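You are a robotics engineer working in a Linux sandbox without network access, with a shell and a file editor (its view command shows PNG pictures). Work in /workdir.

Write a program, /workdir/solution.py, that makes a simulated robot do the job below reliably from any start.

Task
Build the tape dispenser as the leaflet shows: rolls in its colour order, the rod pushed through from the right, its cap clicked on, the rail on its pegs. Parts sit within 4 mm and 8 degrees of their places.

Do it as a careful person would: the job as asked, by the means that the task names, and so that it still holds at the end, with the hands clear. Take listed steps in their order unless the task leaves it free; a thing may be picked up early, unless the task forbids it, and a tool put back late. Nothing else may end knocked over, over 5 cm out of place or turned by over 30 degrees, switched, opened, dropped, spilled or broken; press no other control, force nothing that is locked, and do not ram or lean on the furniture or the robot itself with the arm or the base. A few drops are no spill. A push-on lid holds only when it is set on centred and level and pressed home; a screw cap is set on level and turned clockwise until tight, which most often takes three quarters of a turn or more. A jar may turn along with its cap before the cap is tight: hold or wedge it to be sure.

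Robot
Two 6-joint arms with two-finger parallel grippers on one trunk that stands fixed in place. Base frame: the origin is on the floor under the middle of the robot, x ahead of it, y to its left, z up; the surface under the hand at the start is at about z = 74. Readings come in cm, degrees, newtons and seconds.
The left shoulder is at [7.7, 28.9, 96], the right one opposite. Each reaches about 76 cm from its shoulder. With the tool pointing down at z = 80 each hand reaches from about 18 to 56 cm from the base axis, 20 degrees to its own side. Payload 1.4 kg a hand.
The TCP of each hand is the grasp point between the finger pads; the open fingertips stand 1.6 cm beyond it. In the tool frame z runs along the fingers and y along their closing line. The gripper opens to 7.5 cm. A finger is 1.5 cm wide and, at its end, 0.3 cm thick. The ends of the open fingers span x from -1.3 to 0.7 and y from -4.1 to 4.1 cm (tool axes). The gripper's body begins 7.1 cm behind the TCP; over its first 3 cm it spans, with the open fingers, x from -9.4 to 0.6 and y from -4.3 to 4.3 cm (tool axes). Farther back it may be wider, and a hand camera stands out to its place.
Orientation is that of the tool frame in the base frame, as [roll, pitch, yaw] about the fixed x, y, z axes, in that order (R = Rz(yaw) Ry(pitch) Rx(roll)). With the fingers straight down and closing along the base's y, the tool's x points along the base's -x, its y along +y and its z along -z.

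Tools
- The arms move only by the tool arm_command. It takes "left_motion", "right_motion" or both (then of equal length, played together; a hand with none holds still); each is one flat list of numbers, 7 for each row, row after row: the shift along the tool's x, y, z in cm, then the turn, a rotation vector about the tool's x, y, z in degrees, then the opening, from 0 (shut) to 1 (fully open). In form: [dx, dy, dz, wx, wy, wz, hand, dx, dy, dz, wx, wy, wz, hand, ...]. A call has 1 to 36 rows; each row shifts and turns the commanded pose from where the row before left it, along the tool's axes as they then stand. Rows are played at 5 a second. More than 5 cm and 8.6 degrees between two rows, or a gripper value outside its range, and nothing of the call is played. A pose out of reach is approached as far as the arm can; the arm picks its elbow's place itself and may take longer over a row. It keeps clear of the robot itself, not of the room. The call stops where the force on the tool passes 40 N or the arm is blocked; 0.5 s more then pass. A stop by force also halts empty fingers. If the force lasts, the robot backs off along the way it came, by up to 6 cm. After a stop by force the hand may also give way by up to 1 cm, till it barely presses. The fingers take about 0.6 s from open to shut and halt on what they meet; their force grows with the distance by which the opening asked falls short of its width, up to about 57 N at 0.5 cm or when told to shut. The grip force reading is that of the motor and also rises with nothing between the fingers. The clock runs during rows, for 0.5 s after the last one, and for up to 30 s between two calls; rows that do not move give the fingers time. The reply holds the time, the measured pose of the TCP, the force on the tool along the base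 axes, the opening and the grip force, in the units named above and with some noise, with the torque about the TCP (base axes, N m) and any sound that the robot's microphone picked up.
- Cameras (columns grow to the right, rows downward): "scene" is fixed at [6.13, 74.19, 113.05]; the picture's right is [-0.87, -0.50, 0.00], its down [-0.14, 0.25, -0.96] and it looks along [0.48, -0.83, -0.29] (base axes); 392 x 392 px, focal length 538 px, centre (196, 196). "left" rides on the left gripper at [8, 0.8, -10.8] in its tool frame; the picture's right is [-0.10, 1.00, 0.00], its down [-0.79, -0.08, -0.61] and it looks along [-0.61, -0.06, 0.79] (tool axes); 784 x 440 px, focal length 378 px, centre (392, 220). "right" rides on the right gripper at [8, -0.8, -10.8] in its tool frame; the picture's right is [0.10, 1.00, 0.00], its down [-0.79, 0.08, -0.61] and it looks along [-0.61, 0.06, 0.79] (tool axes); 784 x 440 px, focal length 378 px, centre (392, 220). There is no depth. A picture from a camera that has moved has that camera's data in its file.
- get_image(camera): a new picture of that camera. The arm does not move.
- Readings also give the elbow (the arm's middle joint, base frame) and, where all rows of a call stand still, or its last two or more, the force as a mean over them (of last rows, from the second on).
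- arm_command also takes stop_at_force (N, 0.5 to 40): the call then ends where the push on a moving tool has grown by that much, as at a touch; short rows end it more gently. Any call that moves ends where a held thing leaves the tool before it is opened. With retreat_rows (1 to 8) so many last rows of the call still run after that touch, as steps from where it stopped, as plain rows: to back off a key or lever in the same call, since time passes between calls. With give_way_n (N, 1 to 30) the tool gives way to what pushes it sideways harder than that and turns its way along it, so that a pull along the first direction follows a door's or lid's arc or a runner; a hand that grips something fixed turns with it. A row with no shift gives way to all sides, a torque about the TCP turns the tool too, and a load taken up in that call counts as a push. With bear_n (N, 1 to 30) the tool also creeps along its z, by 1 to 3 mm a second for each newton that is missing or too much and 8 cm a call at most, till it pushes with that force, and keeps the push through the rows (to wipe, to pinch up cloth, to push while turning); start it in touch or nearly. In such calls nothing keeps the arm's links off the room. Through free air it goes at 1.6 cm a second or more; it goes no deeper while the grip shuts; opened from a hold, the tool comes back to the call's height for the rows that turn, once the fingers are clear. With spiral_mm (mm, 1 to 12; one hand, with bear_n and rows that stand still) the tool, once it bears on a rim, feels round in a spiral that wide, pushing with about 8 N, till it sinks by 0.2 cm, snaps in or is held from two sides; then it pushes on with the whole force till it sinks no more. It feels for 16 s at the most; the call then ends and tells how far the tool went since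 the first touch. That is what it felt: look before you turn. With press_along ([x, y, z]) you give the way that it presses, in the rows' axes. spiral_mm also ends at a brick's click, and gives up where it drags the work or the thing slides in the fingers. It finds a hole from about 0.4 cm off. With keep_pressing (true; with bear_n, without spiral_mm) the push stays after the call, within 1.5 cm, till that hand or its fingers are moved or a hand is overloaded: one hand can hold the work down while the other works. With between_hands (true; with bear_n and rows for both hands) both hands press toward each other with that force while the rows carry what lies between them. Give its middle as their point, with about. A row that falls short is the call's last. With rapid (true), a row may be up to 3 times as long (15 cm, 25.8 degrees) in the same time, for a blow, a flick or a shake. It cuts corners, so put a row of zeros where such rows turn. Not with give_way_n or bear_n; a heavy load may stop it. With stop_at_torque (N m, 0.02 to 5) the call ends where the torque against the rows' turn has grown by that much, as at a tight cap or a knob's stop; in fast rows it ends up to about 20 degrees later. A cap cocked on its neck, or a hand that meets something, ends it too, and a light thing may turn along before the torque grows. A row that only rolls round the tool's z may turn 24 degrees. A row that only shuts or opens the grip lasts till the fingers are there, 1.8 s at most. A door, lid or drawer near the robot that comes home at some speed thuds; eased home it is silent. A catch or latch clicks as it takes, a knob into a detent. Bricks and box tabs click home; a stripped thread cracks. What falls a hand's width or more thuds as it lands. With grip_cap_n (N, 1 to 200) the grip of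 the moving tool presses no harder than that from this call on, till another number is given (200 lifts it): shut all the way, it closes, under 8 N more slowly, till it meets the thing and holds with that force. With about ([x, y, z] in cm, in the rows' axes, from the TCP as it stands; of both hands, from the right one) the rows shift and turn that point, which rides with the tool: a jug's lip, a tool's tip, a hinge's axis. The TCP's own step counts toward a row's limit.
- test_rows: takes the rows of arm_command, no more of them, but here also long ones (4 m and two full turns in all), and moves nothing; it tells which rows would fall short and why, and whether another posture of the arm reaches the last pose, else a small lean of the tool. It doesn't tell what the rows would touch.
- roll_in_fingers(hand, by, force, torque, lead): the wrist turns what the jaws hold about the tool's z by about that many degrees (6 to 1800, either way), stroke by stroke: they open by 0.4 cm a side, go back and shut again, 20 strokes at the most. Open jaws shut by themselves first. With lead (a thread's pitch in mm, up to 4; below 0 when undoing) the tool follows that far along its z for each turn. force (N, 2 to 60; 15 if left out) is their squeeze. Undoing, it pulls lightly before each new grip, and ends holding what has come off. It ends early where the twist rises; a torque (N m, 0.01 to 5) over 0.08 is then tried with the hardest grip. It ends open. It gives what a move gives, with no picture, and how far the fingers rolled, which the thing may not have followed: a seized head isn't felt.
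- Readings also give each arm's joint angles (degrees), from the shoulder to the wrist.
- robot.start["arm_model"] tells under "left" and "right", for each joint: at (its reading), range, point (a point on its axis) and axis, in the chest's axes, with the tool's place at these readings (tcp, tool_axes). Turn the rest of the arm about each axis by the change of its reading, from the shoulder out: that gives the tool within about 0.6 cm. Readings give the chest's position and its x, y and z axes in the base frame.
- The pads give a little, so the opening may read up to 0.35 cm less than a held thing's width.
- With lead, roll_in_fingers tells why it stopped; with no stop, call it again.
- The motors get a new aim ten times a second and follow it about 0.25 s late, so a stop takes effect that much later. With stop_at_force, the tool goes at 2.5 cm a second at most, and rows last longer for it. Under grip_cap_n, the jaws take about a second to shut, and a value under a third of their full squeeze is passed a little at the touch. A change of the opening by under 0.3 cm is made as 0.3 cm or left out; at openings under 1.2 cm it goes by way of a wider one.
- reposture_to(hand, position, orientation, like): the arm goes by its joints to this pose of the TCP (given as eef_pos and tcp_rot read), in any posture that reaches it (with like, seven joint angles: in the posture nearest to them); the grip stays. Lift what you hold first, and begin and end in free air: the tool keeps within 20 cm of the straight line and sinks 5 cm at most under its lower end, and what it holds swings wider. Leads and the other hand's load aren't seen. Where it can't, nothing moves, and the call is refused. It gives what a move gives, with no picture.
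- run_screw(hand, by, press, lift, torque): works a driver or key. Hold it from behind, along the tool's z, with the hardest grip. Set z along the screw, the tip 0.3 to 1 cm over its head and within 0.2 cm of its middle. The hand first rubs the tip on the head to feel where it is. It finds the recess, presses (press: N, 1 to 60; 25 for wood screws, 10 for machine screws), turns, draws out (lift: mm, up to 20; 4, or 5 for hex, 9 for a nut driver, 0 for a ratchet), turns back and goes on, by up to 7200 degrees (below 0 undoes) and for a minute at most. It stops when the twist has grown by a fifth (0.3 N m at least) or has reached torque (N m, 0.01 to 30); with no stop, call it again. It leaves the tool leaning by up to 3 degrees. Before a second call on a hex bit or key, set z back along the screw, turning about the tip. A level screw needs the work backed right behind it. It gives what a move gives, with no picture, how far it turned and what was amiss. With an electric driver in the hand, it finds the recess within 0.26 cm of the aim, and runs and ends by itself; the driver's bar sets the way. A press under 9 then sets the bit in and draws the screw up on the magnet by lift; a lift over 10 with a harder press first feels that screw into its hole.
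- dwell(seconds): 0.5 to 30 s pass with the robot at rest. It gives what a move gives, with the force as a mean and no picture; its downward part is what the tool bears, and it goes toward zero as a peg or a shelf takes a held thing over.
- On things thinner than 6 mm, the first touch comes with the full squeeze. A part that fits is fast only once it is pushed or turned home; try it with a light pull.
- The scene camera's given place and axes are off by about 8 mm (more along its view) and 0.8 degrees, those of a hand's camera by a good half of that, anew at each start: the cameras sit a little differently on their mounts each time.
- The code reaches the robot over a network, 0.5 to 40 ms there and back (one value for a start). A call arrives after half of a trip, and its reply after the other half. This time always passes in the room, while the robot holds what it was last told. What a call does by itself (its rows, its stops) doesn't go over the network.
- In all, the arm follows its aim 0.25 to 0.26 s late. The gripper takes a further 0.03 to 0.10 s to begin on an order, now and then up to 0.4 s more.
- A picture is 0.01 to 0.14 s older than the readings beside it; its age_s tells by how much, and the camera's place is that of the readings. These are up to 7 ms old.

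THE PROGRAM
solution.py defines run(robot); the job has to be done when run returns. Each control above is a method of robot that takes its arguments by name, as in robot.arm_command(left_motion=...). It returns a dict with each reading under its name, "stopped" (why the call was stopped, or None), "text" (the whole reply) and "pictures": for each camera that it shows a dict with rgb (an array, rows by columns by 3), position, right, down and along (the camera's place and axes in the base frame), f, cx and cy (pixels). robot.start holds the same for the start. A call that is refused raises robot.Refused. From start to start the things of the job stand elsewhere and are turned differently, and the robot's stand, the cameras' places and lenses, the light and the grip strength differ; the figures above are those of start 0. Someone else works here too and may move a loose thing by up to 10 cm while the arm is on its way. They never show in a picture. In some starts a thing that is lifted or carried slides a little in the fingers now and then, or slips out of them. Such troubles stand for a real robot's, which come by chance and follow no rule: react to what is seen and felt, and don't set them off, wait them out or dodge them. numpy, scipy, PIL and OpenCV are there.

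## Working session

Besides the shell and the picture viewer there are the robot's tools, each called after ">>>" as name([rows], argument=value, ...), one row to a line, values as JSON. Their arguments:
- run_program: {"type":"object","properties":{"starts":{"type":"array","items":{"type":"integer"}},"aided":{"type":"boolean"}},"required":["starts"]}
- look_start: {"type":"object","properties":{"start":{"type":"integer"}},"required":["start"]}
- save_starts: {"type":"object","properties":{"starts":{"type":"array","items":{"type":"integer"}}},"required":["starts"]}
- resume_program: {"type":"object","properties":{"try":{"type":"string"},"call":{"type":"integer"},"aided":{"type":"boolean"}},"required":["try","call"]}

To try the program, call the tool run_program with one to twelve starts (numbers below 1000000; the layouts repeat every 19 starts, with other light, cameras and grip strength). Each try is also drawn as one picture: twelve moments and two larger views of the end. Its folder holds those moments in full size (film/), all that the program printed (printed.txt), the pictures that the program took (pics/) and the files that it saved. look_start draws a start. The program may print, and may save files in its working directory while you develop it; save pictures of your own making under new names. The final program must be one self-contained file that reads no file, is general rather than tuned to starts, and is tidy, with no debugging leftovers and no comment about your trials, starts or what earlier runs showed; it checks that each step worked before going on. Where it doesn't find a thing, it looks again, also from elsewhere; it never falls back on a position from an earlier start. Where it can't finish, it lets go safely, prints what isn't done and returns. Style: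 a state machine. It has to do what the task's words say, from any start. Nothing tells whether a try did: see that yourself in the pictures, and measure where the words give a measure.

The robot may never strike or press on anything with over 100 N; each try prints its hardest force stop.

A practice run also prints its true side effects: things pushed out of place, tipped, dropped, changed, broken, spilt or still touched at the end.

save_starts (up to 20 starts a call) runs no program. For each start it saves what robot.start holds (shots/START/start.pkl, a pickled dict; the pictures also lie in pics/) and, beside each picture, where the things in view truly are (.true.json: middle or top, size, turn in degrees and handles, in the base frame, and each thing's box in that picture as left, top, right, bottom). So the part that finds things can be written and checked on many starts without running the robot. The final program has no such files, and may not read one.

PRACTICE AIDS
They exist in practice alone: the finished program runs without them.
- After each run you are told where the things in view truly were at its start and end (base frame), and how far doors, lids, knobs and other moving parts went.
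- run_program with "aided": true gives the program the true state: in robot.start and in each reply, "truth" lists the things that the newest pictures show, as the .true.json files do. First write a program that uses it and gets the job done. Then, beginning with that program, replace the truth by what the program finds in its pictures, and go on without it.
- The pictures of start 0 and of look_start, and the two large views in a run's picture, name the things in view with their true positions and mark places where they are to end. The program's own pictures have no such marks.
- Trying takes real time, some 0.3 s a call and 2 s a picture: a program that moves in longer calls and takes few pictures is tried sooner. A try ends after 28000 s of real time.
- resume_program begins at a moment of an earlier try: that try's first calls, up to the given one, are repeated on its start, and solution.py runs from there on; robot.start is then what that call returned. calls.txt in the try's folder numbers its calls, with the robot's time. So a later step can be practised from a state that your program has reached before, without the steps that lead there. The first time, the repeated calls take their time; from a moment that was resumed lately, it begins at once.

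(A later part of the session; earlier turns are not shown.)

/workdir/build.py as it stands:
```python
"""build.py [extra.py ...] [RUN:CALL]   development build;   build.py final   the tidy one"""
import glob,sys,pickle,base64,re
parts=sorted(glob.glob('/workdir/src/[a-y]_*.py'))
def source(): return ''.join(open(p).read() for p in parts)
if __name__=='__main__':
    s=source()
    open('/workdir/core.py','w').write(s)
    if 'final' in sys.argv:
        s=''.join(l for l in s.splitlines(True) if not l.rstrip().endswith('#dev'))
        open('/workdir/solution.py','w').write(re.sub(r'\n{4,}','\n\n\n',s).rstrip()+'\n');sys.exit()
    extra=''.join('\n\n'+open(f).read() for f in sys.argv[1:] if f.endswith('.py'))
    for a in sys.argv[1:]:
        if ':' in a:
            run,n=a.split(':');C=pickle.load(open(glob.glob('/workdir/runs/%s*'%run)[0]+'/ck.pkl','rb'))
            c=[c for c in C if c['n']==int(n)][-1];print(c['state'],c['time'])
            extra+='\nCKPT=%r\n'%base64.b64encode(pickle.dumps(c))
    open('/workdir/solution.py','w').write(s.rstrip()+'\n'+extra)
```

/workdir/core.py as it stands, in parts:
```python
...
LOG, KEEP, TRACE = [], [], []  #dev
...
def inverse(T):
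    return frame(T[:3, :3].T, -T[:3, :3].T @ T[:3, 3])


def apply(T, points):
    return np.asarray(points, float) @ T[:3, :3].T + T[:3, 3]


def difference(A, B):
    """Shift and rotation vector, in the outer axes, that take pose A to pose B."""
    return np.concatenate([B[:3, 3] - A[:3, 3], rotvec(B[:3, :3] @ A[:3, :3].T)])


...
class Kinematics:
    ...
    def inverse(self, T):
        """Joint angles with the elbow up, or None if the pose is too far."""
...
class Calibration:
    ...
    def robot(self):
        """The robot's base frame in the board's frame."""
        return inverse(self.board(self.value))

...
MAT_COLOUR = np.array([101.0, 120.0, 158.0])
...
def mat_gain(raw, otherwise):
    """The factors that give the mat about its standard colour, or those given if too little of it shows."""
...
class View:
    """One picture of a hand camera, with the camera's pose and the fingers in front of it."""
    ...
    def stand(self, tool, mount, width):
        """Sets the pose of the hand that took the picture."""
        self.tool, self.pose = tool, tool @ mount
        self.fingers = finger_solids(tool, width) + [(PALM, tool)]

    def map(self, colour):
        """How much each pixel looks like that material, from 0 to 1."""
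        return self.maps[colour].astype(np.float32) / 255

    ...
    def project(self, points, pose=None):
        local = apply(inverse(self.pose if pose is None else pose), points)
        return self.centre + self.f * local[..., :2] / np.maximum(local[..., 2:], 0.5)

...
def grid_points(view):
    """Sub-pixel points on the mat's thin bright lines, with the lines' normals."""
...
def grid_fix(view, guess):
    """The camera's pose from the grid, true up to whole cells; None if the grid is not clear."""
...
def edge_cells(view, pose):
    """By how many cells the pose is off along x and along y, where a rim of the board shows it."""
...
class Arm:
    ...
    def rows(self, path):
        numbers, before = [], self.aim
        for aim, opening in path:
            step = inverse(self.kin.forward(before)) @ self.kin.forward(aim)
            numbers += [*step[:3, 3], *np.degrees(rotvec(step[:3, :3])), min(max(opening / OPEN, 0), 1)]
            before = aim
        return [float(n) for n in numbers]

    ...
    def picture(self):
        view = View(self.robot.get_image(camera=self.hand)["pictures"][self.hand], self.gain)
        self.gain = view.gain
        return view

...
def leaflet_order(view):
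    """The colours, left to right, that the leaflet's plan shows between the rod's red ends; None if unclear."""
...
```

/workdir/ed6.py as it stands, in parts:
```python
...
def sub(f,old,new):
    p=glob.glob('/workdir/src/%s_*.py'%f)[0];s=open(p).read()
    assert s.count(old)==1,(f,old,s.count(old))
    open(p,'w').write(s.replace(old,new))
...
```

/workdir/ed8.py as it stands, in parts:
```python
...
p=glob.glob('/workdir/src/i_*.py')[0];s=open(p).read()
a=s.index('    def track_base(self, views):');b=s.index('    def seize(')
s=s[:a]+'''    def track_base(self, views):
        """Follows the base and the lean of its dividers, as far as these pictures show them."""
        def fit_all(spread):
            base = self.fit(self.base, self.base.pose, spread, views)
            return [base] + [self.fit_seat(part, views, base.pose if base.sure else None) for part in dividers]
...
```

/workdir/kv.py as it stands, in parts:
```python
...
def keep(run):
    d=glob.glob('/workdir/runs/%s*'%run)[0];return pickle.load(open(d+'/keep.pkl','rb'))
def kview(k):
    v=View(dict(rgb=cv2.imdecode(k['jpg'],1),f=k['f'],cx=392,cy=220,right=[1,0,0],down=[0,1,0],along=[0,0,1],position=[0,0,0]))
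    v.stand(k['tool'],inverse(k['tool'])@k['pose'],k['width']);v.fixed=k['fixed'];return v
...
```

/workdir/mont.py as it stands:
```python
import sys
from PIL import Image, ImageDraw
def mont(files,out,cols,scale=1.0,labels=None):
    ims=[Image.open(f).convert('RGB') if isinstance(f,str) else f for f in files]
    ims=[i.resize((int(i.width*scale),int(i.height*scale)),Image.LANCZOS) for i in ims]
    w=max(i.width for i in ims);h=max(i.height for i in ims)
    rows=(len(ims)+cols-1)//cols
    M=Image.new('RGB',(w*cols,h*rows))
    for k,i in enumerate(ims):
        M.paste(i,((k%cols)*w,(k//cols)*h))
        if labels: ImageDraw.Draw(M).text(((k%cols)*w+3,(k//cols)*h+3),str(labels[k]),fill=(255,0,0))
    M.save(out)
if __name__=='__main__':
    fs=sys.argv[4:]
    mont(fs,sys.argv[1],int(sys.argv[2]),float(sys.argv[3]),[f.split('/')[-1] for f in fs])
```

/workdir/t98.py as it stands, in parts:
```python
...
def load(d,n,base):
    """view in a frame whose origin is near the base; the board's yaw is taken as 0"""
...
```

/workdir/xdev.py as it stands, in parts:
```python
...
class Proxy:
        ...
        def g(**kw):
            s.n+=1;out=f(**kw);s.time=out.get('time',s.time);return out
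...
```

View /workdir/v/a.png

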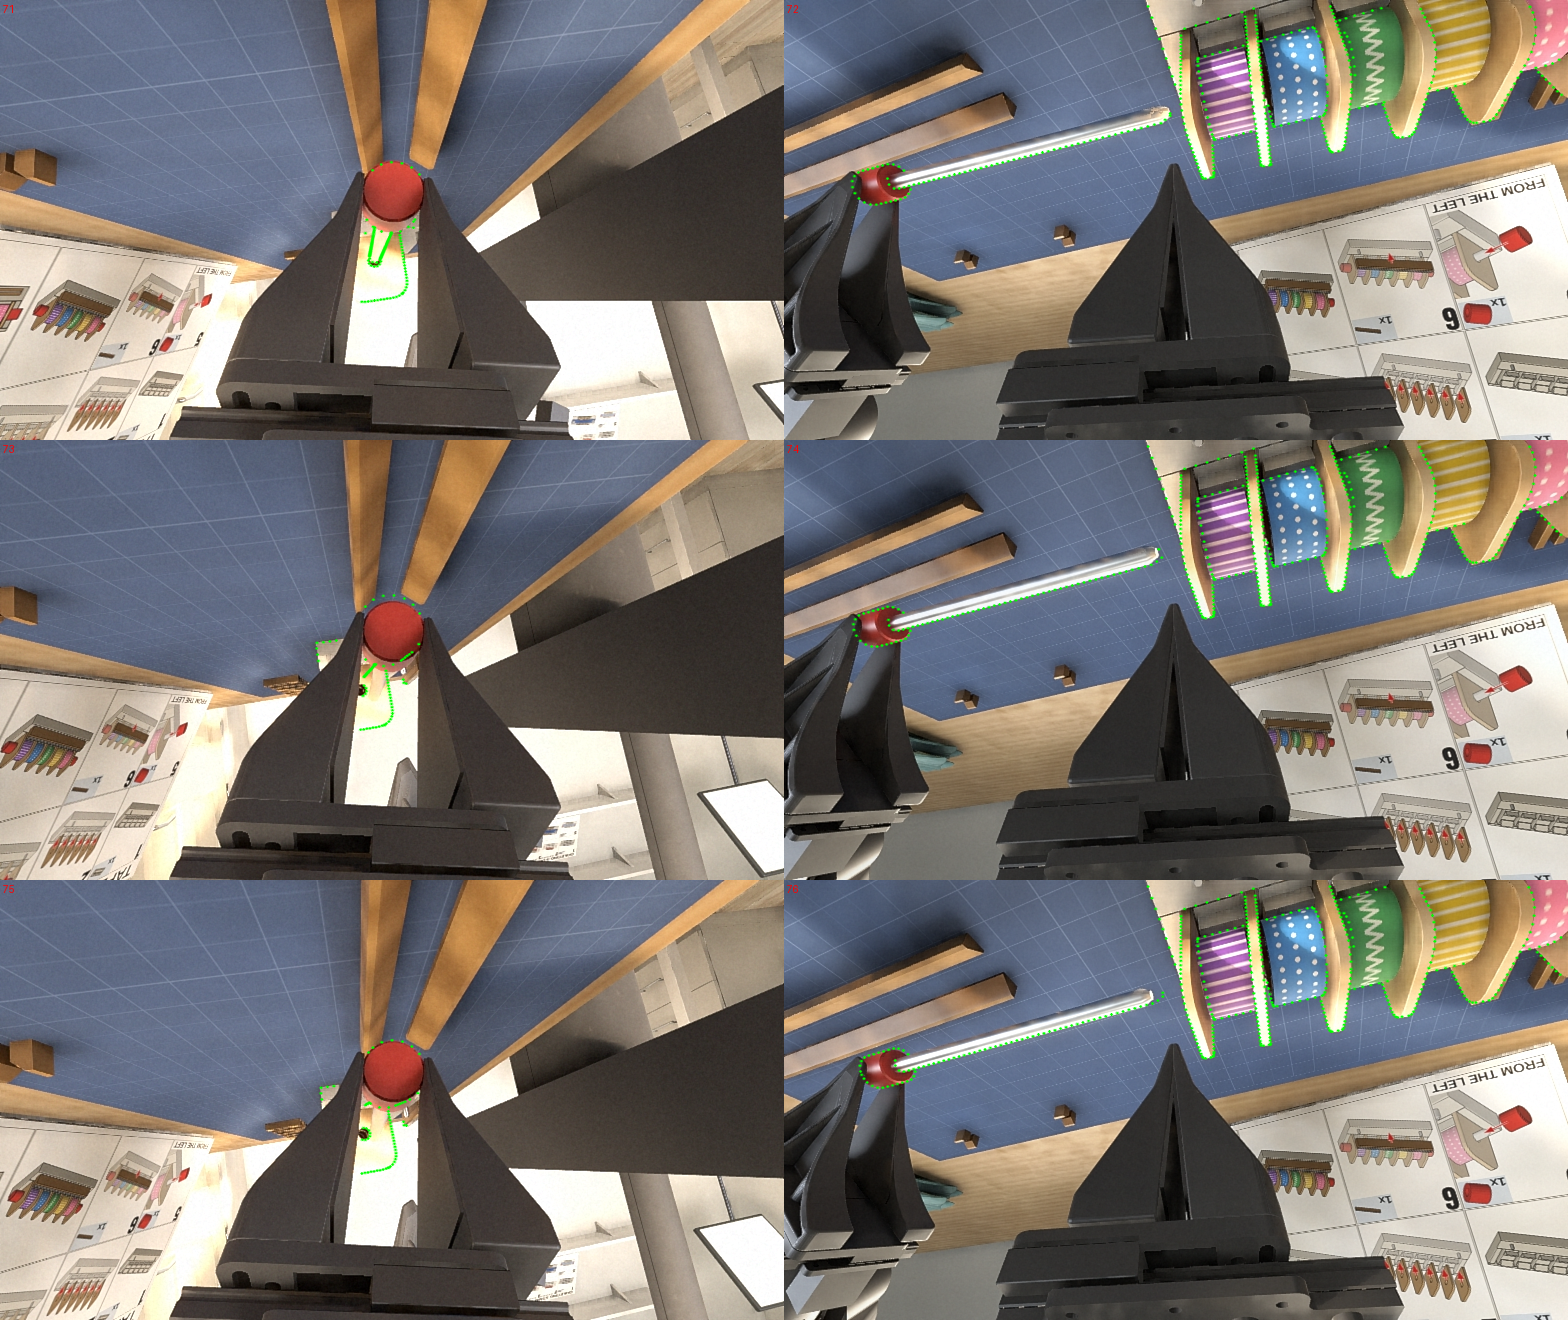

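```bash
cd /workdir && cat src/e_parts.py; cat > t110.py <<'EOF'
import glob,re,collections,numpy as np
np.set_printoptions(precision=2,suppress=True,linewidth=200)
num=lambda l:[float(x) for x in re.findall(r'-?\d+\.?\d*(?:e-?\d+)?',l)]
logs=[f for f in sorted(glob.glob('runs/*/log.txt')) if int(f[5:8])>=78]
un=collections.Counter();al=collections.Counter();H=collections.defaultdict(list);rail=[];seat=[];gd=[]
for f in logs:
    st=None;k=0;tag=f[5:-8]
    for l in open(f):
        if l.startswith('== '): st=l.split()[1];k=0
        elif l.startswith('look '):
            w=l.split();al[st,w[2]]+=1
            if w[3]=='False': un[st,w[2],tag]+=1
        elif l.startswith('hold '): H[st,min(k,1)].append(num(l)+[tag]);k+=1
        elif l.startswith('final rail'): rail.append(num(l)+[tag])
        elif l.startswith('seated rail'): seat.append(num(l)+[tag])
        elif l.startswith('guided') and st=='set_rail': gd.append(num(l)+[0,0,tag])
print(len(logs),'runs',sum(al.values()),'looks; unfixed',sum(un.values()),dict(un))
def rep(n,L):
    A=np.array([x[:8] for x in L]);print(n,len(L),'sd',A[:,:6].std(0),'max',np.abs(A[:,:6]).max(0),'support p1/p5/p50',np.percentile(A[:,6],[1,5,50]))
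for k,L in sorted(H.items()): rep(k,L)
rep('final rail',rail);rep('seated rail',seat);rep('guided',gd)
print(sorted(rail,key=lambda x:x[6])[:5]);print(sorted(seat,key=lambda x:x[6])[:4]);print(sorted([(g[2],g[-1]) for g in gd])[-8:])
print(sorted([(abs(x[5]),x[3],x[6],x[7],x[-1]) for k in(0,1) for x in H['aim_rod',k] if '508' not in x[-1]])[-8:])
EOF
python3 t110.py
```

```text
# ---------------------------------------------------------------- the hand and the parts

OPEN = 7.5
FINGER_BACK = [(0.57, 0.3, 1.45), (0.57, 0.36, 0.92), (0.57, 0.6, -0.18), (0.57, 0.73, -0.88), (0.57, 0.95, -1.58),
               (0.57, 1.4, -2.58), (0.57, 1.8, -3.58), (0.57, 2.2, -4.58), (0.57, 2.42, -5.08)]
FINGER_BLADE = [(-0.68, 0.03, 1.5), (-1.08, 0.05, 1.12), (-1.53, 0.06, 0.59), (-2.18, 0.08, -0.03),
                (-2.73, 0.11, -0.73), (-3.38, 0.15, -1.38), (-4.08, 0.2, -2.23)]
FINGER = [[(x, y, z) for z, far, thick in levels for x, y in ((0.6, 0), (0.6, thick), (far, 0), (far, 0.3))]
          for levels in ([(1.6, -0.55, 0.3), (-1.2, -3.3, 0.8)],
                         [(-1.2, -3.3, 0.8), (-5.2, -7.0, 2.5), (-7.1, -9.4, 2.6)])]
FINGER_SOLIDS = {side: [Solid(np.array(points) * [1, side, 1]) for points in FINGER] for side in (1, -1)}
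PALM = Solid(box((-9.4, 0.65), (-5.6, 5.6), (-10.5, -6.5)))
WRIST = Solid(apply(shift(x=-4.4) @ spin(X, 90), drum(3.8, -22, -10, 8)))
FOREARM = Solid(box((-26, 4), (-4, 4), (-5, 5)))
CAMERA = Solid(np.vstack([box((7.0, 10.2), (-2, 2), (-13.4, -10)), box((-2,), (-1, 1), (-13.4, -11.5))]))


def finger_solids(tool, width):
    return [(solid, tool @ shift(y=side * width / 2)) for side in (1, -1) for solid in FINGER_SOLIDS[side]]


def hand_solids(tool, width):
    return finger_solids(tool, width) + [(PALM, tool), (WRIST, tool), (CAMERA, tool)]


def finger_outline(width):
    borders = []
    for side in (1, -1):
        back, blade = (np.array(path) * [1, side, 1] + side * width / 2 * Y for path in (FINGER_BACK, FINGER_BLADE))
        borders += [(back[::-side], X), (blade[::side], -side * Y)]
    return Shape("dark", [PALM.points - 9 * Z], borders=borders, spacing=0.15)


def bores(radius, half, sides=(1, -1)):
    return [(closed(ring(radius, side * half)[::side]), side * Y) for side in sides]


# Every part's frame has y along the rod and z up, as the part sits in the finished dispenser.
DECK, PITCH, AXIS_X, AXIS_Z, PEG_X, PEG_Y = 2.6, 3.42, 1.2, 5.12, -3.6, 7.5
TOP, ROLL_Z = AXIS_Z + 3.7, 5.02
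SLOTS = PITCH * (2.5 - np.arange(6))
CRADLES = PITCH * (2 - np.arange(5))
ROD_SEAT, CAP_SEAT, RAIL_SEAT = shift(AXIS_X, -0.3, AXIS_Z), shift(AXIS_X, 9.95, AXIS_Z), shift(PEG_X, 0, DECK + 1.3)

# How far a part can be from where it is expected, along (cm) and about (degrees) its own axes.
LEAN, HINGE = (0.12, 0.04, 0.1, 4, 0.5, 0.5), (0, 0, -3.1)   # a divider in its slot, and the point it leans about
STILL = (0.15, 0.15, 0, 0, 0, 0.7)                           # the base between two looks
ALONG = (0.1, 0.8, 0.02, 0, 0, 0.3)                          # a long part whose sides have been found
THREADED = (0.1, 0.4, 0.15, 0.4, 0, 0.4)                     # the rod in the holes
CAPPED = (0.1, 0.5, 0.15, 4, 0, 2)                           # the cap on the rod
CARRIED = (0.3, 0.3, 0.3, 1.5, 0, 1.5)                       # the rod in the other hand
CRADLED = (0.15, 0.25, 0.15, 2, 0, 2)                        # a roll between its dividers
SEATED = (0.1, 0.2, 0.1, 1.5, 1, 0.5)                        # any other part that is in its place
ADRIFT = (0.35, 0.35, 0.35, 1, 1, 1)                         # on top of that, in a picture that lacks the mat's grid


def base_shape():
    wings = [[(AXIS_X + side * x, y + d, DECK + z) for x, z in ((0.9, 0), (2.25, 1.25), (2.47, 1.0), (1.5, 0))
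              for d in (-1.25, 1.25)] for y in CRADLES for side in (1, -1)]
    pegs = [box((PEG_X - 0.3, PEG_X + 0.3), (y - 0.3, y + 0.3), (DECK, 4.1)) for y in (PEG_Y, -PEG_Y)]
    rim, foot, edgewise = DECK + 0.07, 0.18, 0.17 * Z   # the foot of a wall shows even where the wall hardly does
    tops = ([(-1.75, -8.7), (-1.75, 8.7)], [(-1.75, 10), (-4.8, 10), (-4.8, -10), (-1.75, -10)],
            [(4.15, -10), (4.8, -10), (4.8, 10), (4.15, 10)])
    borders = [([(x, y, rim) for x, y in path], Z) for path in tops]
    borders += [([(-4.8, 10, foot), (-4.8, -10, foot)], edgewise - X)]
    for side in (1, -1):
        end = [(4.8, 10, rim), (4.8, 10, foot), (-4.8, 10, foot), (-4.8, 10, rim)]
        borders += [(np.array(end) * [side, side, 1], edgewise + side * Y),
                    ([(AXIS_X + x * side, 10 * side, DECK - 0.02) for x in (2.9, -2.9)], Z)]
        borders += [([(AXIS_X + x * side, y + 0.35 * side, DECK) for x in (-0.8, 0.8)], Z) for y in SLOTS]
    return Shape("white", [box((-4.8, 4.8), (-10, 10), (0, DECK))] + wings + pegs, borders=borders)


def divider_shape():
    corner = 1.4 * np.array([(np.cos(a), np.sin(a)) for a in np.radians(np.arange(0, 91, 18))]) + (1.4, 2.3)
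    body = [(side * x, y, z) for x, z in [*corner, (2.8, -3.7)] for side in (1, -1) for y in (-0.25, 0.25)]
    return Shape("wood", [body], outlined=[0], borders=bores(0.6, 0.25), spacing=0.15)


def roll_shape(colour):
    return Shape(colour, [drum(2.2, -1.25, 1.25, 32)], outlined=[0], borders=bores(1.67, 1.25), spacing=0.2)


BASE, DIVIDER = base_shape(), divider_shape()
CAP = Shape("red", [np.vstack([drum(1.2, -1.1, 0.95), ring(1.05, 1.1)])],
            outlined=[0], borders=bores(0.5, 1.1, [-1, -1]), spacing=0.1)
RAIL = Shape("wood", [box((-0.7, 0.7), (-8.92, 8.92), (-1.3, 1.3)), box((-0.15, 0.15), (-8.8, 8.8), (1.3, 1.7))],
             outlined=[0])
ROD = Shape(("red", "steel"), [np.vstack([ring(1.05, -10.7), drum(1.2, -10.55, -8.52)]),
                               np.vstack([drum(0.5, -8.52, 10.1), ring(0.25, 10.7)])],
            outlined=[0, 1], spacing=0.2)
ROSY = roll_shape("rosy")   # in warm light purple looks pink, so these two rolls are sought alike and then compared
ROLLS = {"pink": ROSY, **{colour: roll_shape(colour) for colour in ("yellow", "green", "blue")}, "purple": ROSY}

# The ways in which each part can rest: its pose over the mat, the turns to try, and the error of such a guess.
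HALF_TURN, FULL_TURN = np.arange(0, 180, 5), np.arange(0, 360, 5)
BASE_RESTS = [(shift(), HALF_TURN, (0.7, 0.7, 0, 0, 0, 4))]
DIVIDER_RESTS = [(shift(z=3.7), (0,), (0.8, 0.4, 0.03, 0.5, 0, 2)),
                 (shift(z=3.7), HALF_TURN[::3], (0.5, 0.4, 0.05, 5, 0, 6)),
                 (shift(z=0.25) @ spin(X, 90), FULL_TURN[::3], (0.4, 0.01, 0.4, 0.2, 8, 0.2)),
                 (shift(z=1.0) @ spin(X, 90), FULL_TURN[::3], (0.4, 0.4, 0.4, 6, 8, 6)),
                 (shift(z=4.0) @ spin(X, 90), FULL_TURN[::3], (0.4, 0.4, 0.4, 8, 8, 8)),
                 (shift(z=5.7), HALF_TURN[::3], (0.5, 0.5, 0.5, 12, 3, 6))]
ROLL_RESTS = [(shift(z=2.4), (0,), (0.8, 0.4, 0.08, 0, 0, 3)),
              (shift(z=2.25), HALF_TURN[::3], (0.5, 0.4, 0.1, 0, 0, 9)),
              (shift(z=1.25) @ spin(X, 90), (0,), (0.4, 0.05, 0.4, 1, 0, 1)),
              (shift(z=2.2) @ spin(X, 90), (0,), (0.4, 0.5, 0.4, 15, 0, 15)),
              (shift(z=10.1) @ spin(X, 90), (0,), (0.4, 0.3, 0.4, 8, 0, 8))]
CAP_RESTS = [(shift(z=1.3), FULL_TURN[:18:3], (0.55, 0.4, 0.1, 0, 0, 12)),
             (shift(z=1.1) @ spin(X, 90), (0,), (0.4, 0.03, 0.4, 0, 0, 0))]
ROD_RESTS = [(shift(z=1.4), FULL_TURN, (0.5, 0.7, 0.02, 0.1, 0, 3)),
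             (shift(z=0.87) @ spin(X, -2.1), FULL_TURN, (0.5, 0.7, 0.1, 1, 0, 3))]
RAIL_RESTS = [(shift(z=1.3), HALF_TURN, (0.5, 0.7, 0, 0, 0, 3)),
              (shift(z=0.7) @ spin(Y, 90), FULL_TURN, (0, 0.7, 0.5, 3, 0, 0))]


class Part:
    """A part and what is known of it: its pose on the board and, once built in, its seat on the base.

    Twins are the turns that leave it the same; guises those that leave its outline the same.
    `laid` tells in which of its rests it is put on the bare mat.
    """

    def __init__(self, name, shape, rests, twins=(), guises=(), rack=None, laid=0):
        self.name, self.shape, self.rests, self.laid = name, shape, rests, rests[laid]
        self.rack = rack and box((-rack[0], rack[0]), (-rack[1], rack[1]), (0, rack[2]))
        self.twins, self.guises = [shift(), *twins], [shift(), *guises]
        self.pose, self.spread, self.seat, self.place, self.round = None, None, None, None, False

    def alike(self):
        """The poses that it may as well be said to have."""
        if self.round and abs(self.pose[2, 1]) > 0.7:
            return [self.pose @ spin(Y, angle) for angle in range(0, 360, 30)]
        return [(levelled(self.pose) if self.round else self.pose) @ twin for twin in self.twins]


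69 runs 8088 looks; unfixed 108 {('read_leaflet', 'right', '078_start100'): 1, ('read_leaflet', 'right', '078_start101'): 1, ('read_leaflet', 'right', '078_start102'): 1, ('read_leaflet', 'right', '078_start103'): 1, ('read_leaflet', 'right', '078_start104'): 1, ('read_leaflet', 'right', '078_start105'): 1, ('read_leaflet', 'right', '078_start106'): 1, ('read_leaflet', 'right', '078_start107'): 1, ('read_leaflet', 'right', '078_start108'): 1, ('read_leaflet', 'right', '078_start109'): 1, ('read_leaflet', 'right', '078_start110'): 1, ('place_base', 'left', '078_start110'): 2, ('read_leaflet', 'right', '078_start111'): 1, ('survey', 'right', '081_start110'): 2, ('read_leaflet', 'right', '082_start112'): 1, ('read_leaflet', 'right', '082_start113'): 1, ('read_leaflet', 'right', '082_start114'): 1, ('read_leaflet', 'right', '082_start115'): 1, ('set_roll', 'left', '082_start115'): 6, ('read_leaflet', 'right', '082_start116'): 1, ('read_leaflet', 'right', '082_start117'): 1, ('read_leaflet', 'right', '082_start118'): 1, ('read_leaflet', 'right', '082_start119'): 1, ('read_leaflet', 'right', '082_start120'): 1, ('read_leaflet', 'right', '082_start121'): 1, ('read_leaflet', 'right', '082_start122'): 1, ('read_leaflet', 'right', '082_start123'): 1, ('set_roll', 'left', '085_start115'): 1, ('read_leaflet', 'right', '086_start124'): 1, ('read_leaflet', 'right', '086_start125'): 1, ('read_leaflet', 'right', '086_start126'): 1, ('read_leaflet', 'right', '086_start127'): 1, ('read_leaflet', 'right', '086_start128'): 1, ('read_leaflet', 'right', '086_start129'): 1, ('read_leaflet', 'right', '086_start130'): 1, ('read_leaflet', 'right', '086_start131'): 1, ('read_leaflet', 'right', '086_start132'): 1, ('read_leaflet', 'right', '086_start133'): 1, ('read_leaflet', 'right', '086_start134'):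 1, ('read_leaflet', 'right', '086_start135'): 1, ('read_leaflet', 'right', '088_start140'): 1, ('read_leaflet', 'right', '088_start147'): 1, ('read_leaflet', 'right', '097_start160'): 1, ('read_leaflet', 'right', '097_start161'): 1, ('set_rail', 'left', '097_start161'): 1, ('read_leaflet', 'right', '097_start162'): 1, ('read_leaflet', 'right', '097_start163'): 1, ('read_leaflet', 'right', '097_start164'): 1, ('read_leaflet', 'right', '097_start165'): 1, ('read_leaflet', 'right', '097_start166'): 1, ('read_leaflet', 'right', '097_start167'): 1, ('read_leaflet', 'right', '097_start168'): 1, ('read_leaflet', 'right', '097_start169'): 1, ('read_leaflet', 'right', '097_start170'): 1, ('read_leaflet', 'right', '097_start171'): 1, ('get_bearings', 'left', '110_start195'): 31, ('read_leaflet', 'right', '110_start277'): 1, ('read_leaflet', 'right', '110_start403'): 1, ('read_leaflet', 'right', '110_start412'): 1, ('read_leaflet', 'right', '110_start417'): 1, ('read_leaflet', 'right', '110_start432'): 1, ('read_leaflet', 'right', '110_start461'): 1, ('set_rail', 'left', '110_start461'): 4, ('read_leaflet', 'right', '110_start467'): 1, ('read_leaflet', 'right', '110_start476'): 1, ('read_leaflet', 'right', '110_start508'): 1, ('read_leaflet', 'right', '110_start538'): 1, ('read_leaflet', 'right', '110_start552'): 1}
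('aim_rod', 0) 63 sd [0.08 0.08 0.12 0.54 0.05 0.41] max [0.43 0.33 0.41 2.9  0.23 1.87] support p1/p5/p50 [0.7  0.75 0.91]
('aim_rod', 1) 83 sd [0.11 0.05 0.12 0.66 0.05 0.57] max [0.78 0.35 0.91 4.44 0.32 3.93] support p1/p5/p50 [0.68 0.8  0.92]
('set_cap', 0) 62 sd [0.01 0.06 0.06 0.51 0.04 0.38] max [0.03 0.28 0.18 1.57 0.12 1.21] support p1/p5/p50 [0.73 0.74 0.92]
('set_cap', 1) 119 sd [0.   0.03 0.01 0.29 0.02 0.19] max [0.01 0.15 0.09 1.64 0.12 0.9 ] support p1/p5/p50 [0.67 0.73 0.87]
('set_divider', 0) 368 sd [0.02 0.1  0.17 0.81 0.37 0.36] max [0.05 0.36 1.15 5.24 1.   1.42] support p1/p5/p50 [0.84 0.89 0.95]
('set_divider', 1) 785 sd [0.01 0.03 0.08 0.57 0.15 0.18] max [0.04 0.17 0.72 5.88 1.05 1.5 ] support p1/p5/p50 [0.84 0.86 0.94]
('set_rail', 0) 61 sd [0.02 0.12 0.15 0.58 0.7  0.24] max [0.08 0.35 0.66 2.84 1.8  0.78] support p1/p5/p50 [0.76 0.83 0.95]
('set_rail', 1) 136 sd [0.01 0.05 0.05 0.29 0.52 0.1 ] max [0.06 0.34 0.26 1.16 2.09 0.33] support p1/p5/p50 [0.76 0.83 0.95]
('set_roll', 0) 305 sd [0.08 0.05 0.11 0.8  0.14 0.33] max [0.38 0.2  0.51 2.57 0.44 1.43] support p1/p5/p50 [0.76 0.84 0.98]
('set_roll', 1) 363 sd [0.02 0.02 0.05 0.25 0.12 0.29] max [0.08 0.2  0.46 0.89 0.65 1.59] support p1/p5/p50 [0.77 0.84 0.98]
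('take_rod', 0) 61 sd [0.05 0.07 0.16 0.77 0.07 0.3 ] max [0.18 0.29 0.67 2.96 0.25 1.  ] support p1/p5/p50 [0.75 0.81 0.9 ]
final rail 67 sd [0.08 0.05 0.03 0.58 0.2  0.2 ] max [0.26 0.32 0.12 4.07 0.62 0.89] support p1/p5/p50 [0.81 0.91 0.96]
seated rail 61 sd [0.03 0.05 0.07 0.64 0.23 0.15] max [0.09 0.2  0.21 2.35 0.92 0.37] support p1/p5/p50 [0.66 0.74 0.94]
guided 69 sd [0.06 0.07 0.31 0.19 0.2  0.13] max [0.25 0.36 1.35 0.81 0.59 0.36] support p1/p5/p50 [0. 0. 0.]
[[-0.2, -0.32, -0.05, -4.07, -0.02, 0.89, 0.66, 103.0, '110_start461'], [0.01, -0.04, 0.04, 0.41, -0.02, -0.09, 0.89, 85.0, '086_start134'], [0.02, 0.02, 0.04, 0.39, 0.01, -0.19, 0.9, 90.0, '097_start163'], [-0.02, -0.02, 0.07, 0.39, -0.02, -0.11, 0.91, 100.0, '110_start476'], [-0.01, 0.0, 0.07, 0.32, -0.05, -0.09, 0.92, 99.0, '082_start118']]
[[0.05, 0.08, 0.05, 0.12, 0.23, 0.11, 0.62, 138.0, '086_start126'], [-0.02, 0.01, 0.04, 0.25, 0.06, 0.2, 0.69, 129.0, '082_start119'], [0.02, 0.0, 0.07, 0.0, 0.04, -0.13, 0.72, 127.0, '078_start103'], [0.07, 0.07, 0.07, 0.57, 0.2, 0.33, 0.74, 176.0, '110_start461']]
[(0.17, '110_start467'), (0.19, '086_start134'), (0.21, '097_start167'), (0.51, '110_start461'), (1.3, '097_start167'), (1.31, '086_start134'), (1.33, '078_start101'), (1.35, '110_start467')]
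[(0.7, -0.31, 0.86, 317.0, '086_start129'), (0.74, 0.15, 0.88, 300.0, '085_start115'), (0.76, -0.23, 0.89, 308.0, '078_start101'), (0.99, -1.09, 0.91, 297.0, '110_start417'), (1.0, -0.45, 0.88, 299.0, '097_start168'), (1.05, 0.1, 0.92, 305.0, '086_start127'), (1.87, -2.9, 0.69, 239.0, '086_start133'), (2.05, 2.53, 0.81, 312.0, '086_start133')]
```

```bash
cd /workdir && python3 -c "import build;open('core.py','w').write(build.source())" && cat > t111.py <<'EOF'
from kv import *
ims=[]
for run,i in (('110_start461',136),('097_start161',None),('110_start508',71)):
    K=keep(run)
    if i is None: i=[j for j,k in enumerate(K) if not k['fixed']][-1]
    k=K[i];v=kview(k)
    uv,n=grid_points(v);f=grid_fix(v,v.pose)
    print(run,i,'gain',v.gain,'points',len(uv),'mat',(v.map('mat')>0.5).mean(),'fix',None if f is None else difference(v.pose,f)*[1,1,1,57,57,57], 'cells',None if f is None else edge_cells(v,f))
    im=v.raw.copy();im[v.map('mat')>0.5]//=2
    for q in uv: im[int(q[1]),int(q[0])]=(255,255,0)
    ims.append(Image.fromarray(im))
    im=v.raw.copy()
    for solid,T in v.fingers:
        cv2.polylines(im,[cv2.convexHull((v.project(apply(T,solid.points))*16-8).clip(-99999,99999).astype(np.int32))],True,(255,0,0),1,cv2.LINE_AA,4)
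    ims.append(Image.fromarray(im))
mont(ims,'v/a.png',2,1.0,list('abcdef'))
EOF
python3 t111.py
```

```text
110_start461 136 gain [1.05 1.03 1.01] points 179 mat 0.11166222170686456 fix None cells None
097_start161 117 gain [1.62 1.58 1.52] points 1644 mat 0.1201182745825603 fix [-0.85  0.08 -0.53  0.24 -3.2  -0.1 ] cells [None, None]
110_start508 71 gain [1.01 1.05 1.1 ] points 5717 mat 0.3205849953617811 fix [-0. -0. -0.  0. -0.  0.] cells [0, None]
```

View /workdir/v/a.png

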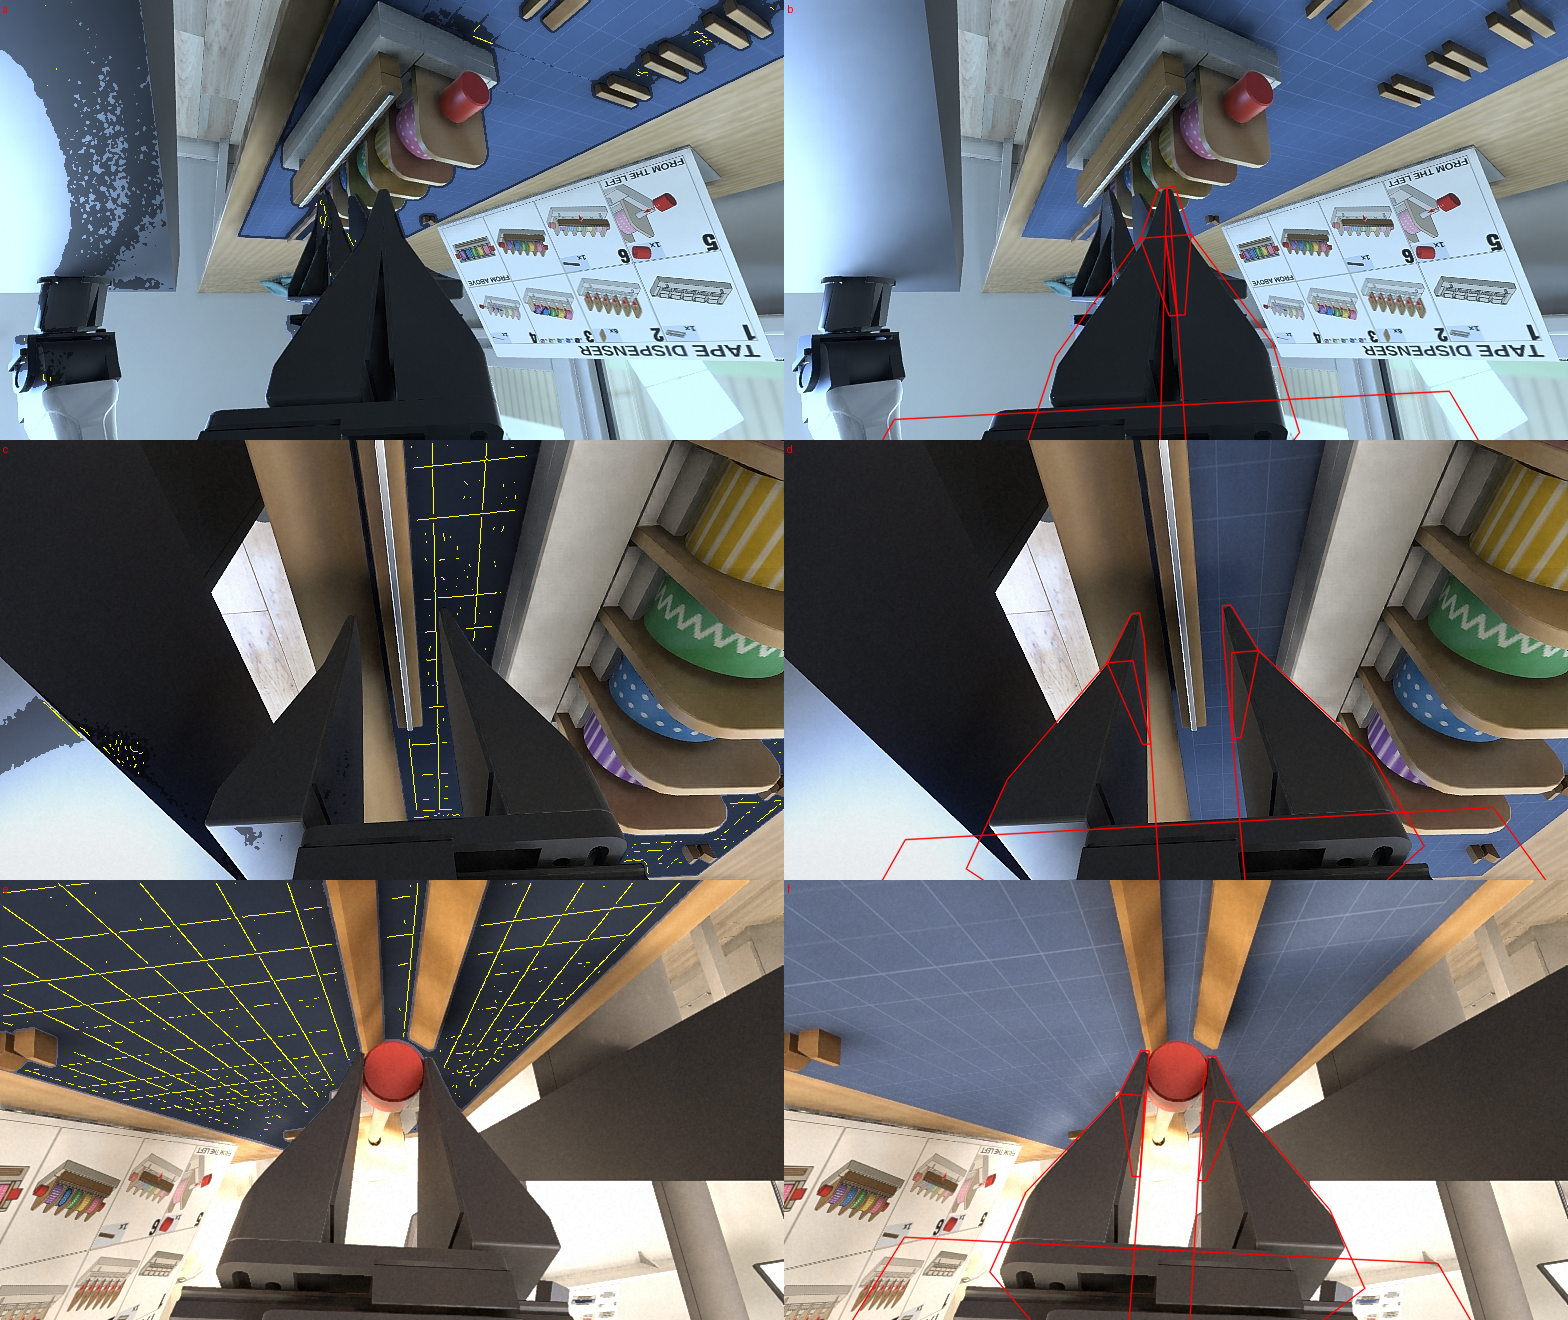

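```bash
cd /workdir && python3 build.py final && python3 lint.py; cp solution.py final_111.py; md5sum solution.py
```

```text
unused local candidates score
undefined set() 2358 lines
48bea526bf157484e2e4a6cf87388510  solution.py
```

>>> run_program(starts=[195])

```text
start 195: the program ran to its end; ended at 90 s after 71 calls; force stops 0; side effects: none; picture: runs/111_start195/film.png
truly, at the start (base frame, cm): dispenser base middle [49.4, 2.8, 76.8], turned -178.0 degrees; divider middle [49.0, 33.1, 78.5], turned -89.0 degrees; divider middle [49.1, 29.1, 78.5], turned -89.0 degrees; divider middle [49.2, 25.1, 78.5], turned -89.0 degrees; divider middle [49.2, 21.1, 78.5], turned -89.0 degrees; divider middle [49.3, 17.1, 78.5], turned -89.0 degrees; divider middle [49.4, 13.1, 78.5], turned -89.0 degrees; washi tape middle [36.8, -32.9, 77.2], turned -175.0 degrees; washi tape middle [37.0, -44.1, 77.2], turned -175.0 degrees; washi tape middle [36.6, -21.7, 77.2], turned -175.0 degrees; washi tape middle [36.9, -38.5, 77.2], turned -175.0 degrees; washi tape middle [36.7, -27.3, 77.2], turned -175.0 degrees; dispenser rod middle [54.8, -32.0, 76.2], turned -94.0 degrees; front rail middle [32.9, -9.7, 76.3], turned -89.0 degrees; end cap middle [36.3, 16.8, 76.2], turned -89.0 degrees; blue project board middle [41.7, -5.6, 75.1], turned -89.0 degrees
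truly, at the end (base frame, cm): dispenser base middle [49.4, 2.8, 76.8], turned -178.0 degrees; divider middle [49.0, 33.1, 78.5], turned -89.0 degrees; divider middle [49.1, 29.1, 78.5], turned -89.0 degrees; divider middle [49.2, 25.1, 78.5], turned -89.0 degrees; divider middle [49.2, 21.1, 78.5], turned -89.0 degrees; divider middle [49.3, 17.1, 78.5], turned -89.0 degrees; divider middle [49.4, 13.1, 78.5], turned -89.0 degrees; washi tape middle [36.8, -32.9, 77.2], turned -175.0 degrees; washi tape middle [37.0, -44.1, 77.2], turned -175.0 degrees; washi tape middle [36.6, -21.7, 77.2], turned -175.0 degrees; washi tape middle [36.9, -38.5, 77.2], turned -175.0 degrees; washi tape middle [36.7, -27.3, 77.2], turned -175.0 degrees; dispenser rod middle [54.8, -32.0, 76.2], turned -94.0 degrees; front rail middle [32.9, -9.7, 76.3], turned -89.0 degrees; end cap middle [36.3, 16.8, 76.2], turned -89.0 degrees; blue project board middle [41.7, -5.6, 75.1], turned -89.0 degrees
get_bearings: the left camera does not show its fingers and the board
get_bearings: the left camera does not show its fingers and the board
get_bearings: the left camera does not show its fingers and the board
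get_bearings: the left camera does not show its fingers and the board
get_bearings: the left camera does not show its fingers and the board
get_bearings: the left camera does not show its fingers and the board
get_bearings: the left camera does not show its fingers and the board
Not done: the pink roll is not built in; the yellow roll is not built in; the green roll is not built in; the blue roll is not built in; the purple roll is not built in; the rod is not built in; the cap is not built in; the divider is not built in; the rail is not built in; the rod is not home; the cap is not clicked on.
```

```bash
cd /workdir && cp -r src src_bak13 && cp core.py core_111.py && python3 - <<'EOF'
from ed6 import sub
sub('c','''def mat_gain(raw, otherwise):
    """The factors that give the mat about its standard colour, or those given if too little of it shows."""
    small = cv2.GaussianBlur(raw.astype(np.float32), (0, 0), 2)[::4, ::4].reshape(-1, 3) + 1
    r, g, b = small.T
''','''def mat_gain(raw, usual):
    """The factors that give the mat about its standard colour, or the usual ones if too little of it shows."""
    small = cv2.GaussianBlur(raw.astype(np.float32), (0, 0), 2)[::4, ::4].reshape(-1, 3) + 1
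    r, g, b = (small * usual).T
''')
sub('c','''        return otherwise
    gain = (MAT_COLOUR + 1) / np.median(small[mat], axis=0)
    return np.float32(gain[1] * (gain / gain[1]) ** 0.6)
''','''        return usual
    gain = (MAT_COLOUR + 1) / np.median(small[mat], axis=0)
    sheen = np.clip(0.4 * np.log(gain / gain[1]), -0.06, 0.06)   # this much of the mat's cast is not the light's
    return np.float32(gain / np.exp(sheen))
''')
sub('f','''    def picture(self):
        view = View(self.robot.get_image(camera=self.hand)["pictures"][self.hand], self.gain)
        self.gain = view.gain
        return view
''','''    def picture(self):
        return View(self.robot.get_image(camera=self.hand)["pictures"][self.hand], self.gain)
''')
sub('f','''            view.fixed = True
''','''            view.fixed, self.gain = True, np.sqrt(self.gain * view.gain)
''')
EOF
python3 -c "import build;open('core.py','w').write(build.source())"; cat > t112.py <<'EOF'
import sys,pickle,glob,cv2,numpy as np
import core as N, core_111 as O
from multiprocessing import Pool
np.set_printoptions(precision=2,suppress=True,linewidth=200)
def view(M,k,gain):
    v=M.View(dict(rgb=cv2.imdecode(k['jpg'],1),f=k['f'],cx=392,cy=220,right=[1,0,0],down=[0,1,0],along=[0,0,1],position=[0,0,0]),gain)
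    v.stand(k['tool'],M.inverse(k['tool'])@k['pose'],k['width']);return v
def one(run):
    K=pickle.load(open(glob.glob('runs/%s*'%run)[0]+'/keep.pkl','rb'));go=dict(left=1.,right=1.);gn=dict(go);rows=[]
    for i,k in enumerate(K):
        h=k['hand'];raw=cv2.imdecode(k['jpg'],1)
        a=go[h]=O.mat_gain(raw,go[h]);b=N.mat_gain(raw,gn[h])
        d=np.log(b/a*np.ones(3));big=np.abs(d-d[1]).max()>0.03 or abs(d[1])>0.1
        fixed=k['fixed'];po=pn=0
        if big or not fixed:
            vo,vn=view(O,k,a),view(N,k,gn[h]);po,pn=len(O.grid_points(vo)[0]),len(N.grid_points(vn)[0])
            fixed=N.grid_fix(vn,vn.pose) is not None
        if fixed: gn[h]=np.sqrt(gn[h]*b)
        rows.append((i,h[0],big,k['fixed'],fixed,po,pn,d))
    big=[r for r in rows if r[2]]
    return '%s n %d changed %d; lost %s; won %s; points new/old %s; max d %s'%(run,len(rows),len(big),[r[0] for r in rows if r[3] and not r[4]],[r[0] for r in rows if r[4] and not r[3]],np.percentile([(r[6]+50)/(r[5]+50) for r in big] or [1],[0,10,50,90,100]),np.abs([r[7] for r in rows]).max(0))
if __name__=='__main__':
    with Pool(2) as p:
        for s in p.imap(one,sys.argv[1:]): print(s,flush=True)
EOF
OMP_NUM_THREADS=1 timeout 560 python3 t112.py $(cd runs; ls -d 110_start* | grep -v 195) $(cd runs; ls -d 097_start*) 082_start115
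```

```text
110_start277 n 119 changed 0; lost []; won []; points new/old [1. 1. 1. 1. 1.]; max d [0.02 0.02 0.02]
110_start403 n 136 changed 0; lost []; won []; points new/old [1. 1. 1. 1. 1.]; max d [0.03 0.03 0.03]
110_start412 n 114 changed 0; lost []; won []; points new/old [1. 1. 1. 1. 1.]; max d [0.06 0.06 0.05]
110_start417 n 123 changed 0; lost []; won []; points new/old [1. 1. 1. 1. 1.]; max d [0.03 0.03 0.03]
110_start432 n 113 changed 0; lost []; won []; points new/old [1. 1. 1. 1. 1.]; max d [0.01 0.01 0.01]
110_start461 n 138 changed 4; lost []; won [130, 132, 134, 136]; points new/old [ 4.55  6.26 10.82 11.74 11.89]; max d [0.34 0.23 0.13]
110_start467 n 126 changed 0; lost []; won []; points new/old [1. 1. 1. 1. 1.]; max d [0.01 0.01 0.01]
110_start476 n 133 changed 1; lost []; won []; points new/old [1. 1. 1. 1. 1.]; max d [0.18 0.19 0.19]
110_start508 n 115 changed 0; lost []; won []; points new/old [1. 1. 1. 1. 1.]; max d [0.03 0.03 0.03]
110_start538 n 122 changed 0; lost []; won []; points new/old [1. 1. 1. 1. 1.]; max d [0.07 0.07 0.06]
110_start552 n 146 changed 0; lost []; won []; points new/old [1. 1. 1. 1. 1.]; max d [0.05 0.05 0.05]
097_start160 n 136 changed 0; lost []; won []; points new/old [1. 1. 1. 1. 1.]; max d [0.02 0.02 0.02]
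097_start161 n 125 changed 0; lost []; won [117]; points new/old [1. 1. 1. 1. 1.]; max d [0.04 0.04 0.04]
097_start162 n 128 changed 0; lost []; won []; points new/old [1. 1. 1. 1. 1.]; max d [0.01 0.01 0.01]
097_start163 n 109 changed 0; lost []; won []; points new/old [1. 1. 1. 1. 1.]; max d [0. 0. 0.]
097_start164 n 114 changed 0; lost []; won []; points new/old [1. 1. 1. 1. 1.]; max d [0.06 0.06 0.06]
097_start165 n 124 changed 0; lost []; won []; points new/old [1. 1. 1. 1. 1.]; max d [0.02 0.02 0.02]
097_start166 n 122 changed 1; lost []; won []; points new/old [0.04 0.04 0.04 0.04 0.04]; max d [0.75 0.87 0.99]
097_start167 n 130 changed 0; lost []; won []; points new/old [1. 1. 1. 1. 1.]; max d [0. 0. 0.]
097_start168 n 133 changed 0; lost []; won []; points new/old [1. 1. 1. 1. 1.]; max d [0.   0.01 0.01]
097_start169 n 129 changed 0; lost []; won []; points new/old [1. 1. 1. 1. 1.]; max d [0.02 0.02 0.02]
097_start170 n 132 changed 0; lost []; won []; points new/old [1. 1. 1. 1. 1.]; max d [0.04 0.04 0.04]
097_start171 n 114 changed 0; lost []; won []; points new/old [1. 1. 1. 1. 1.]; max d [0.02 0.02 0.02]
082_start115 n 135 changed 0; lost []; won []; points new/old [1. 1. 1. 1. 1.]; max d [0.04 0.04 0.04]
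```

```bash
cd /workdir && cat > t113.py <<'EOF'
from t112 import *
from PIL import Image
from mont import mont
ims=[]
for run in ['097_start166','110_start476']:
    K=pickle.load(open(glob.glob('runs/%s*'%run)[0]+'/keep.pkl','rb'));go=dict(left=1.,right=1.);gn=dict(go)
    for i,k in enumerate(K):
        h=k['hand'];raw=cv2.imdecode(k['jpg'],1)
        a=go[h]=O.mat_gain(raw,go[h]);b=N.mat_gain(raw,gn[h]);d=np.log(b/a*np.ones(3))
        if abs(d[1])>0.1:
            vo,vn=view(O,k,a),view(N,k,gn[h])
            print(run,i,k['fixed'],a,b,gn[h],O.leaflet_order(vo),O.LOG[-1],N.leaflet_order(vn),N.LOG[-1])
            ims+=[Image.fromarray((raw*g).clip(0,255).astype(np.uint8)) for g in(a,b)]
        if k['fixed']: gn[h]=np.sqrt(gn[h]*b)
mont(ims,'v/a.png',2,0.7,list('abcd'))
EOF
python3 t113.py
```

```text
097_start166 12 False [2.19 2.4  2.55] [1.03 1.01 0.95] [1.03 1.01 0.95] ('pink', 'yellow', 'green', 'blue', 'purple') leaflet 2.01 ('pink', 'yellow', 'green', 'blue', 'purple') ('pink', 'yellow', 'green', 'blue', 'purple') leaflet 2.51 ('pink', 'yellow', 'green', 'blue', 'purple')
110_start476 123 True [1.24 1.31 1.35] [1.03 1.08 1.12] [0.84 0.88 0.92] None leaflet 180 None None leaflet 180 None
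```

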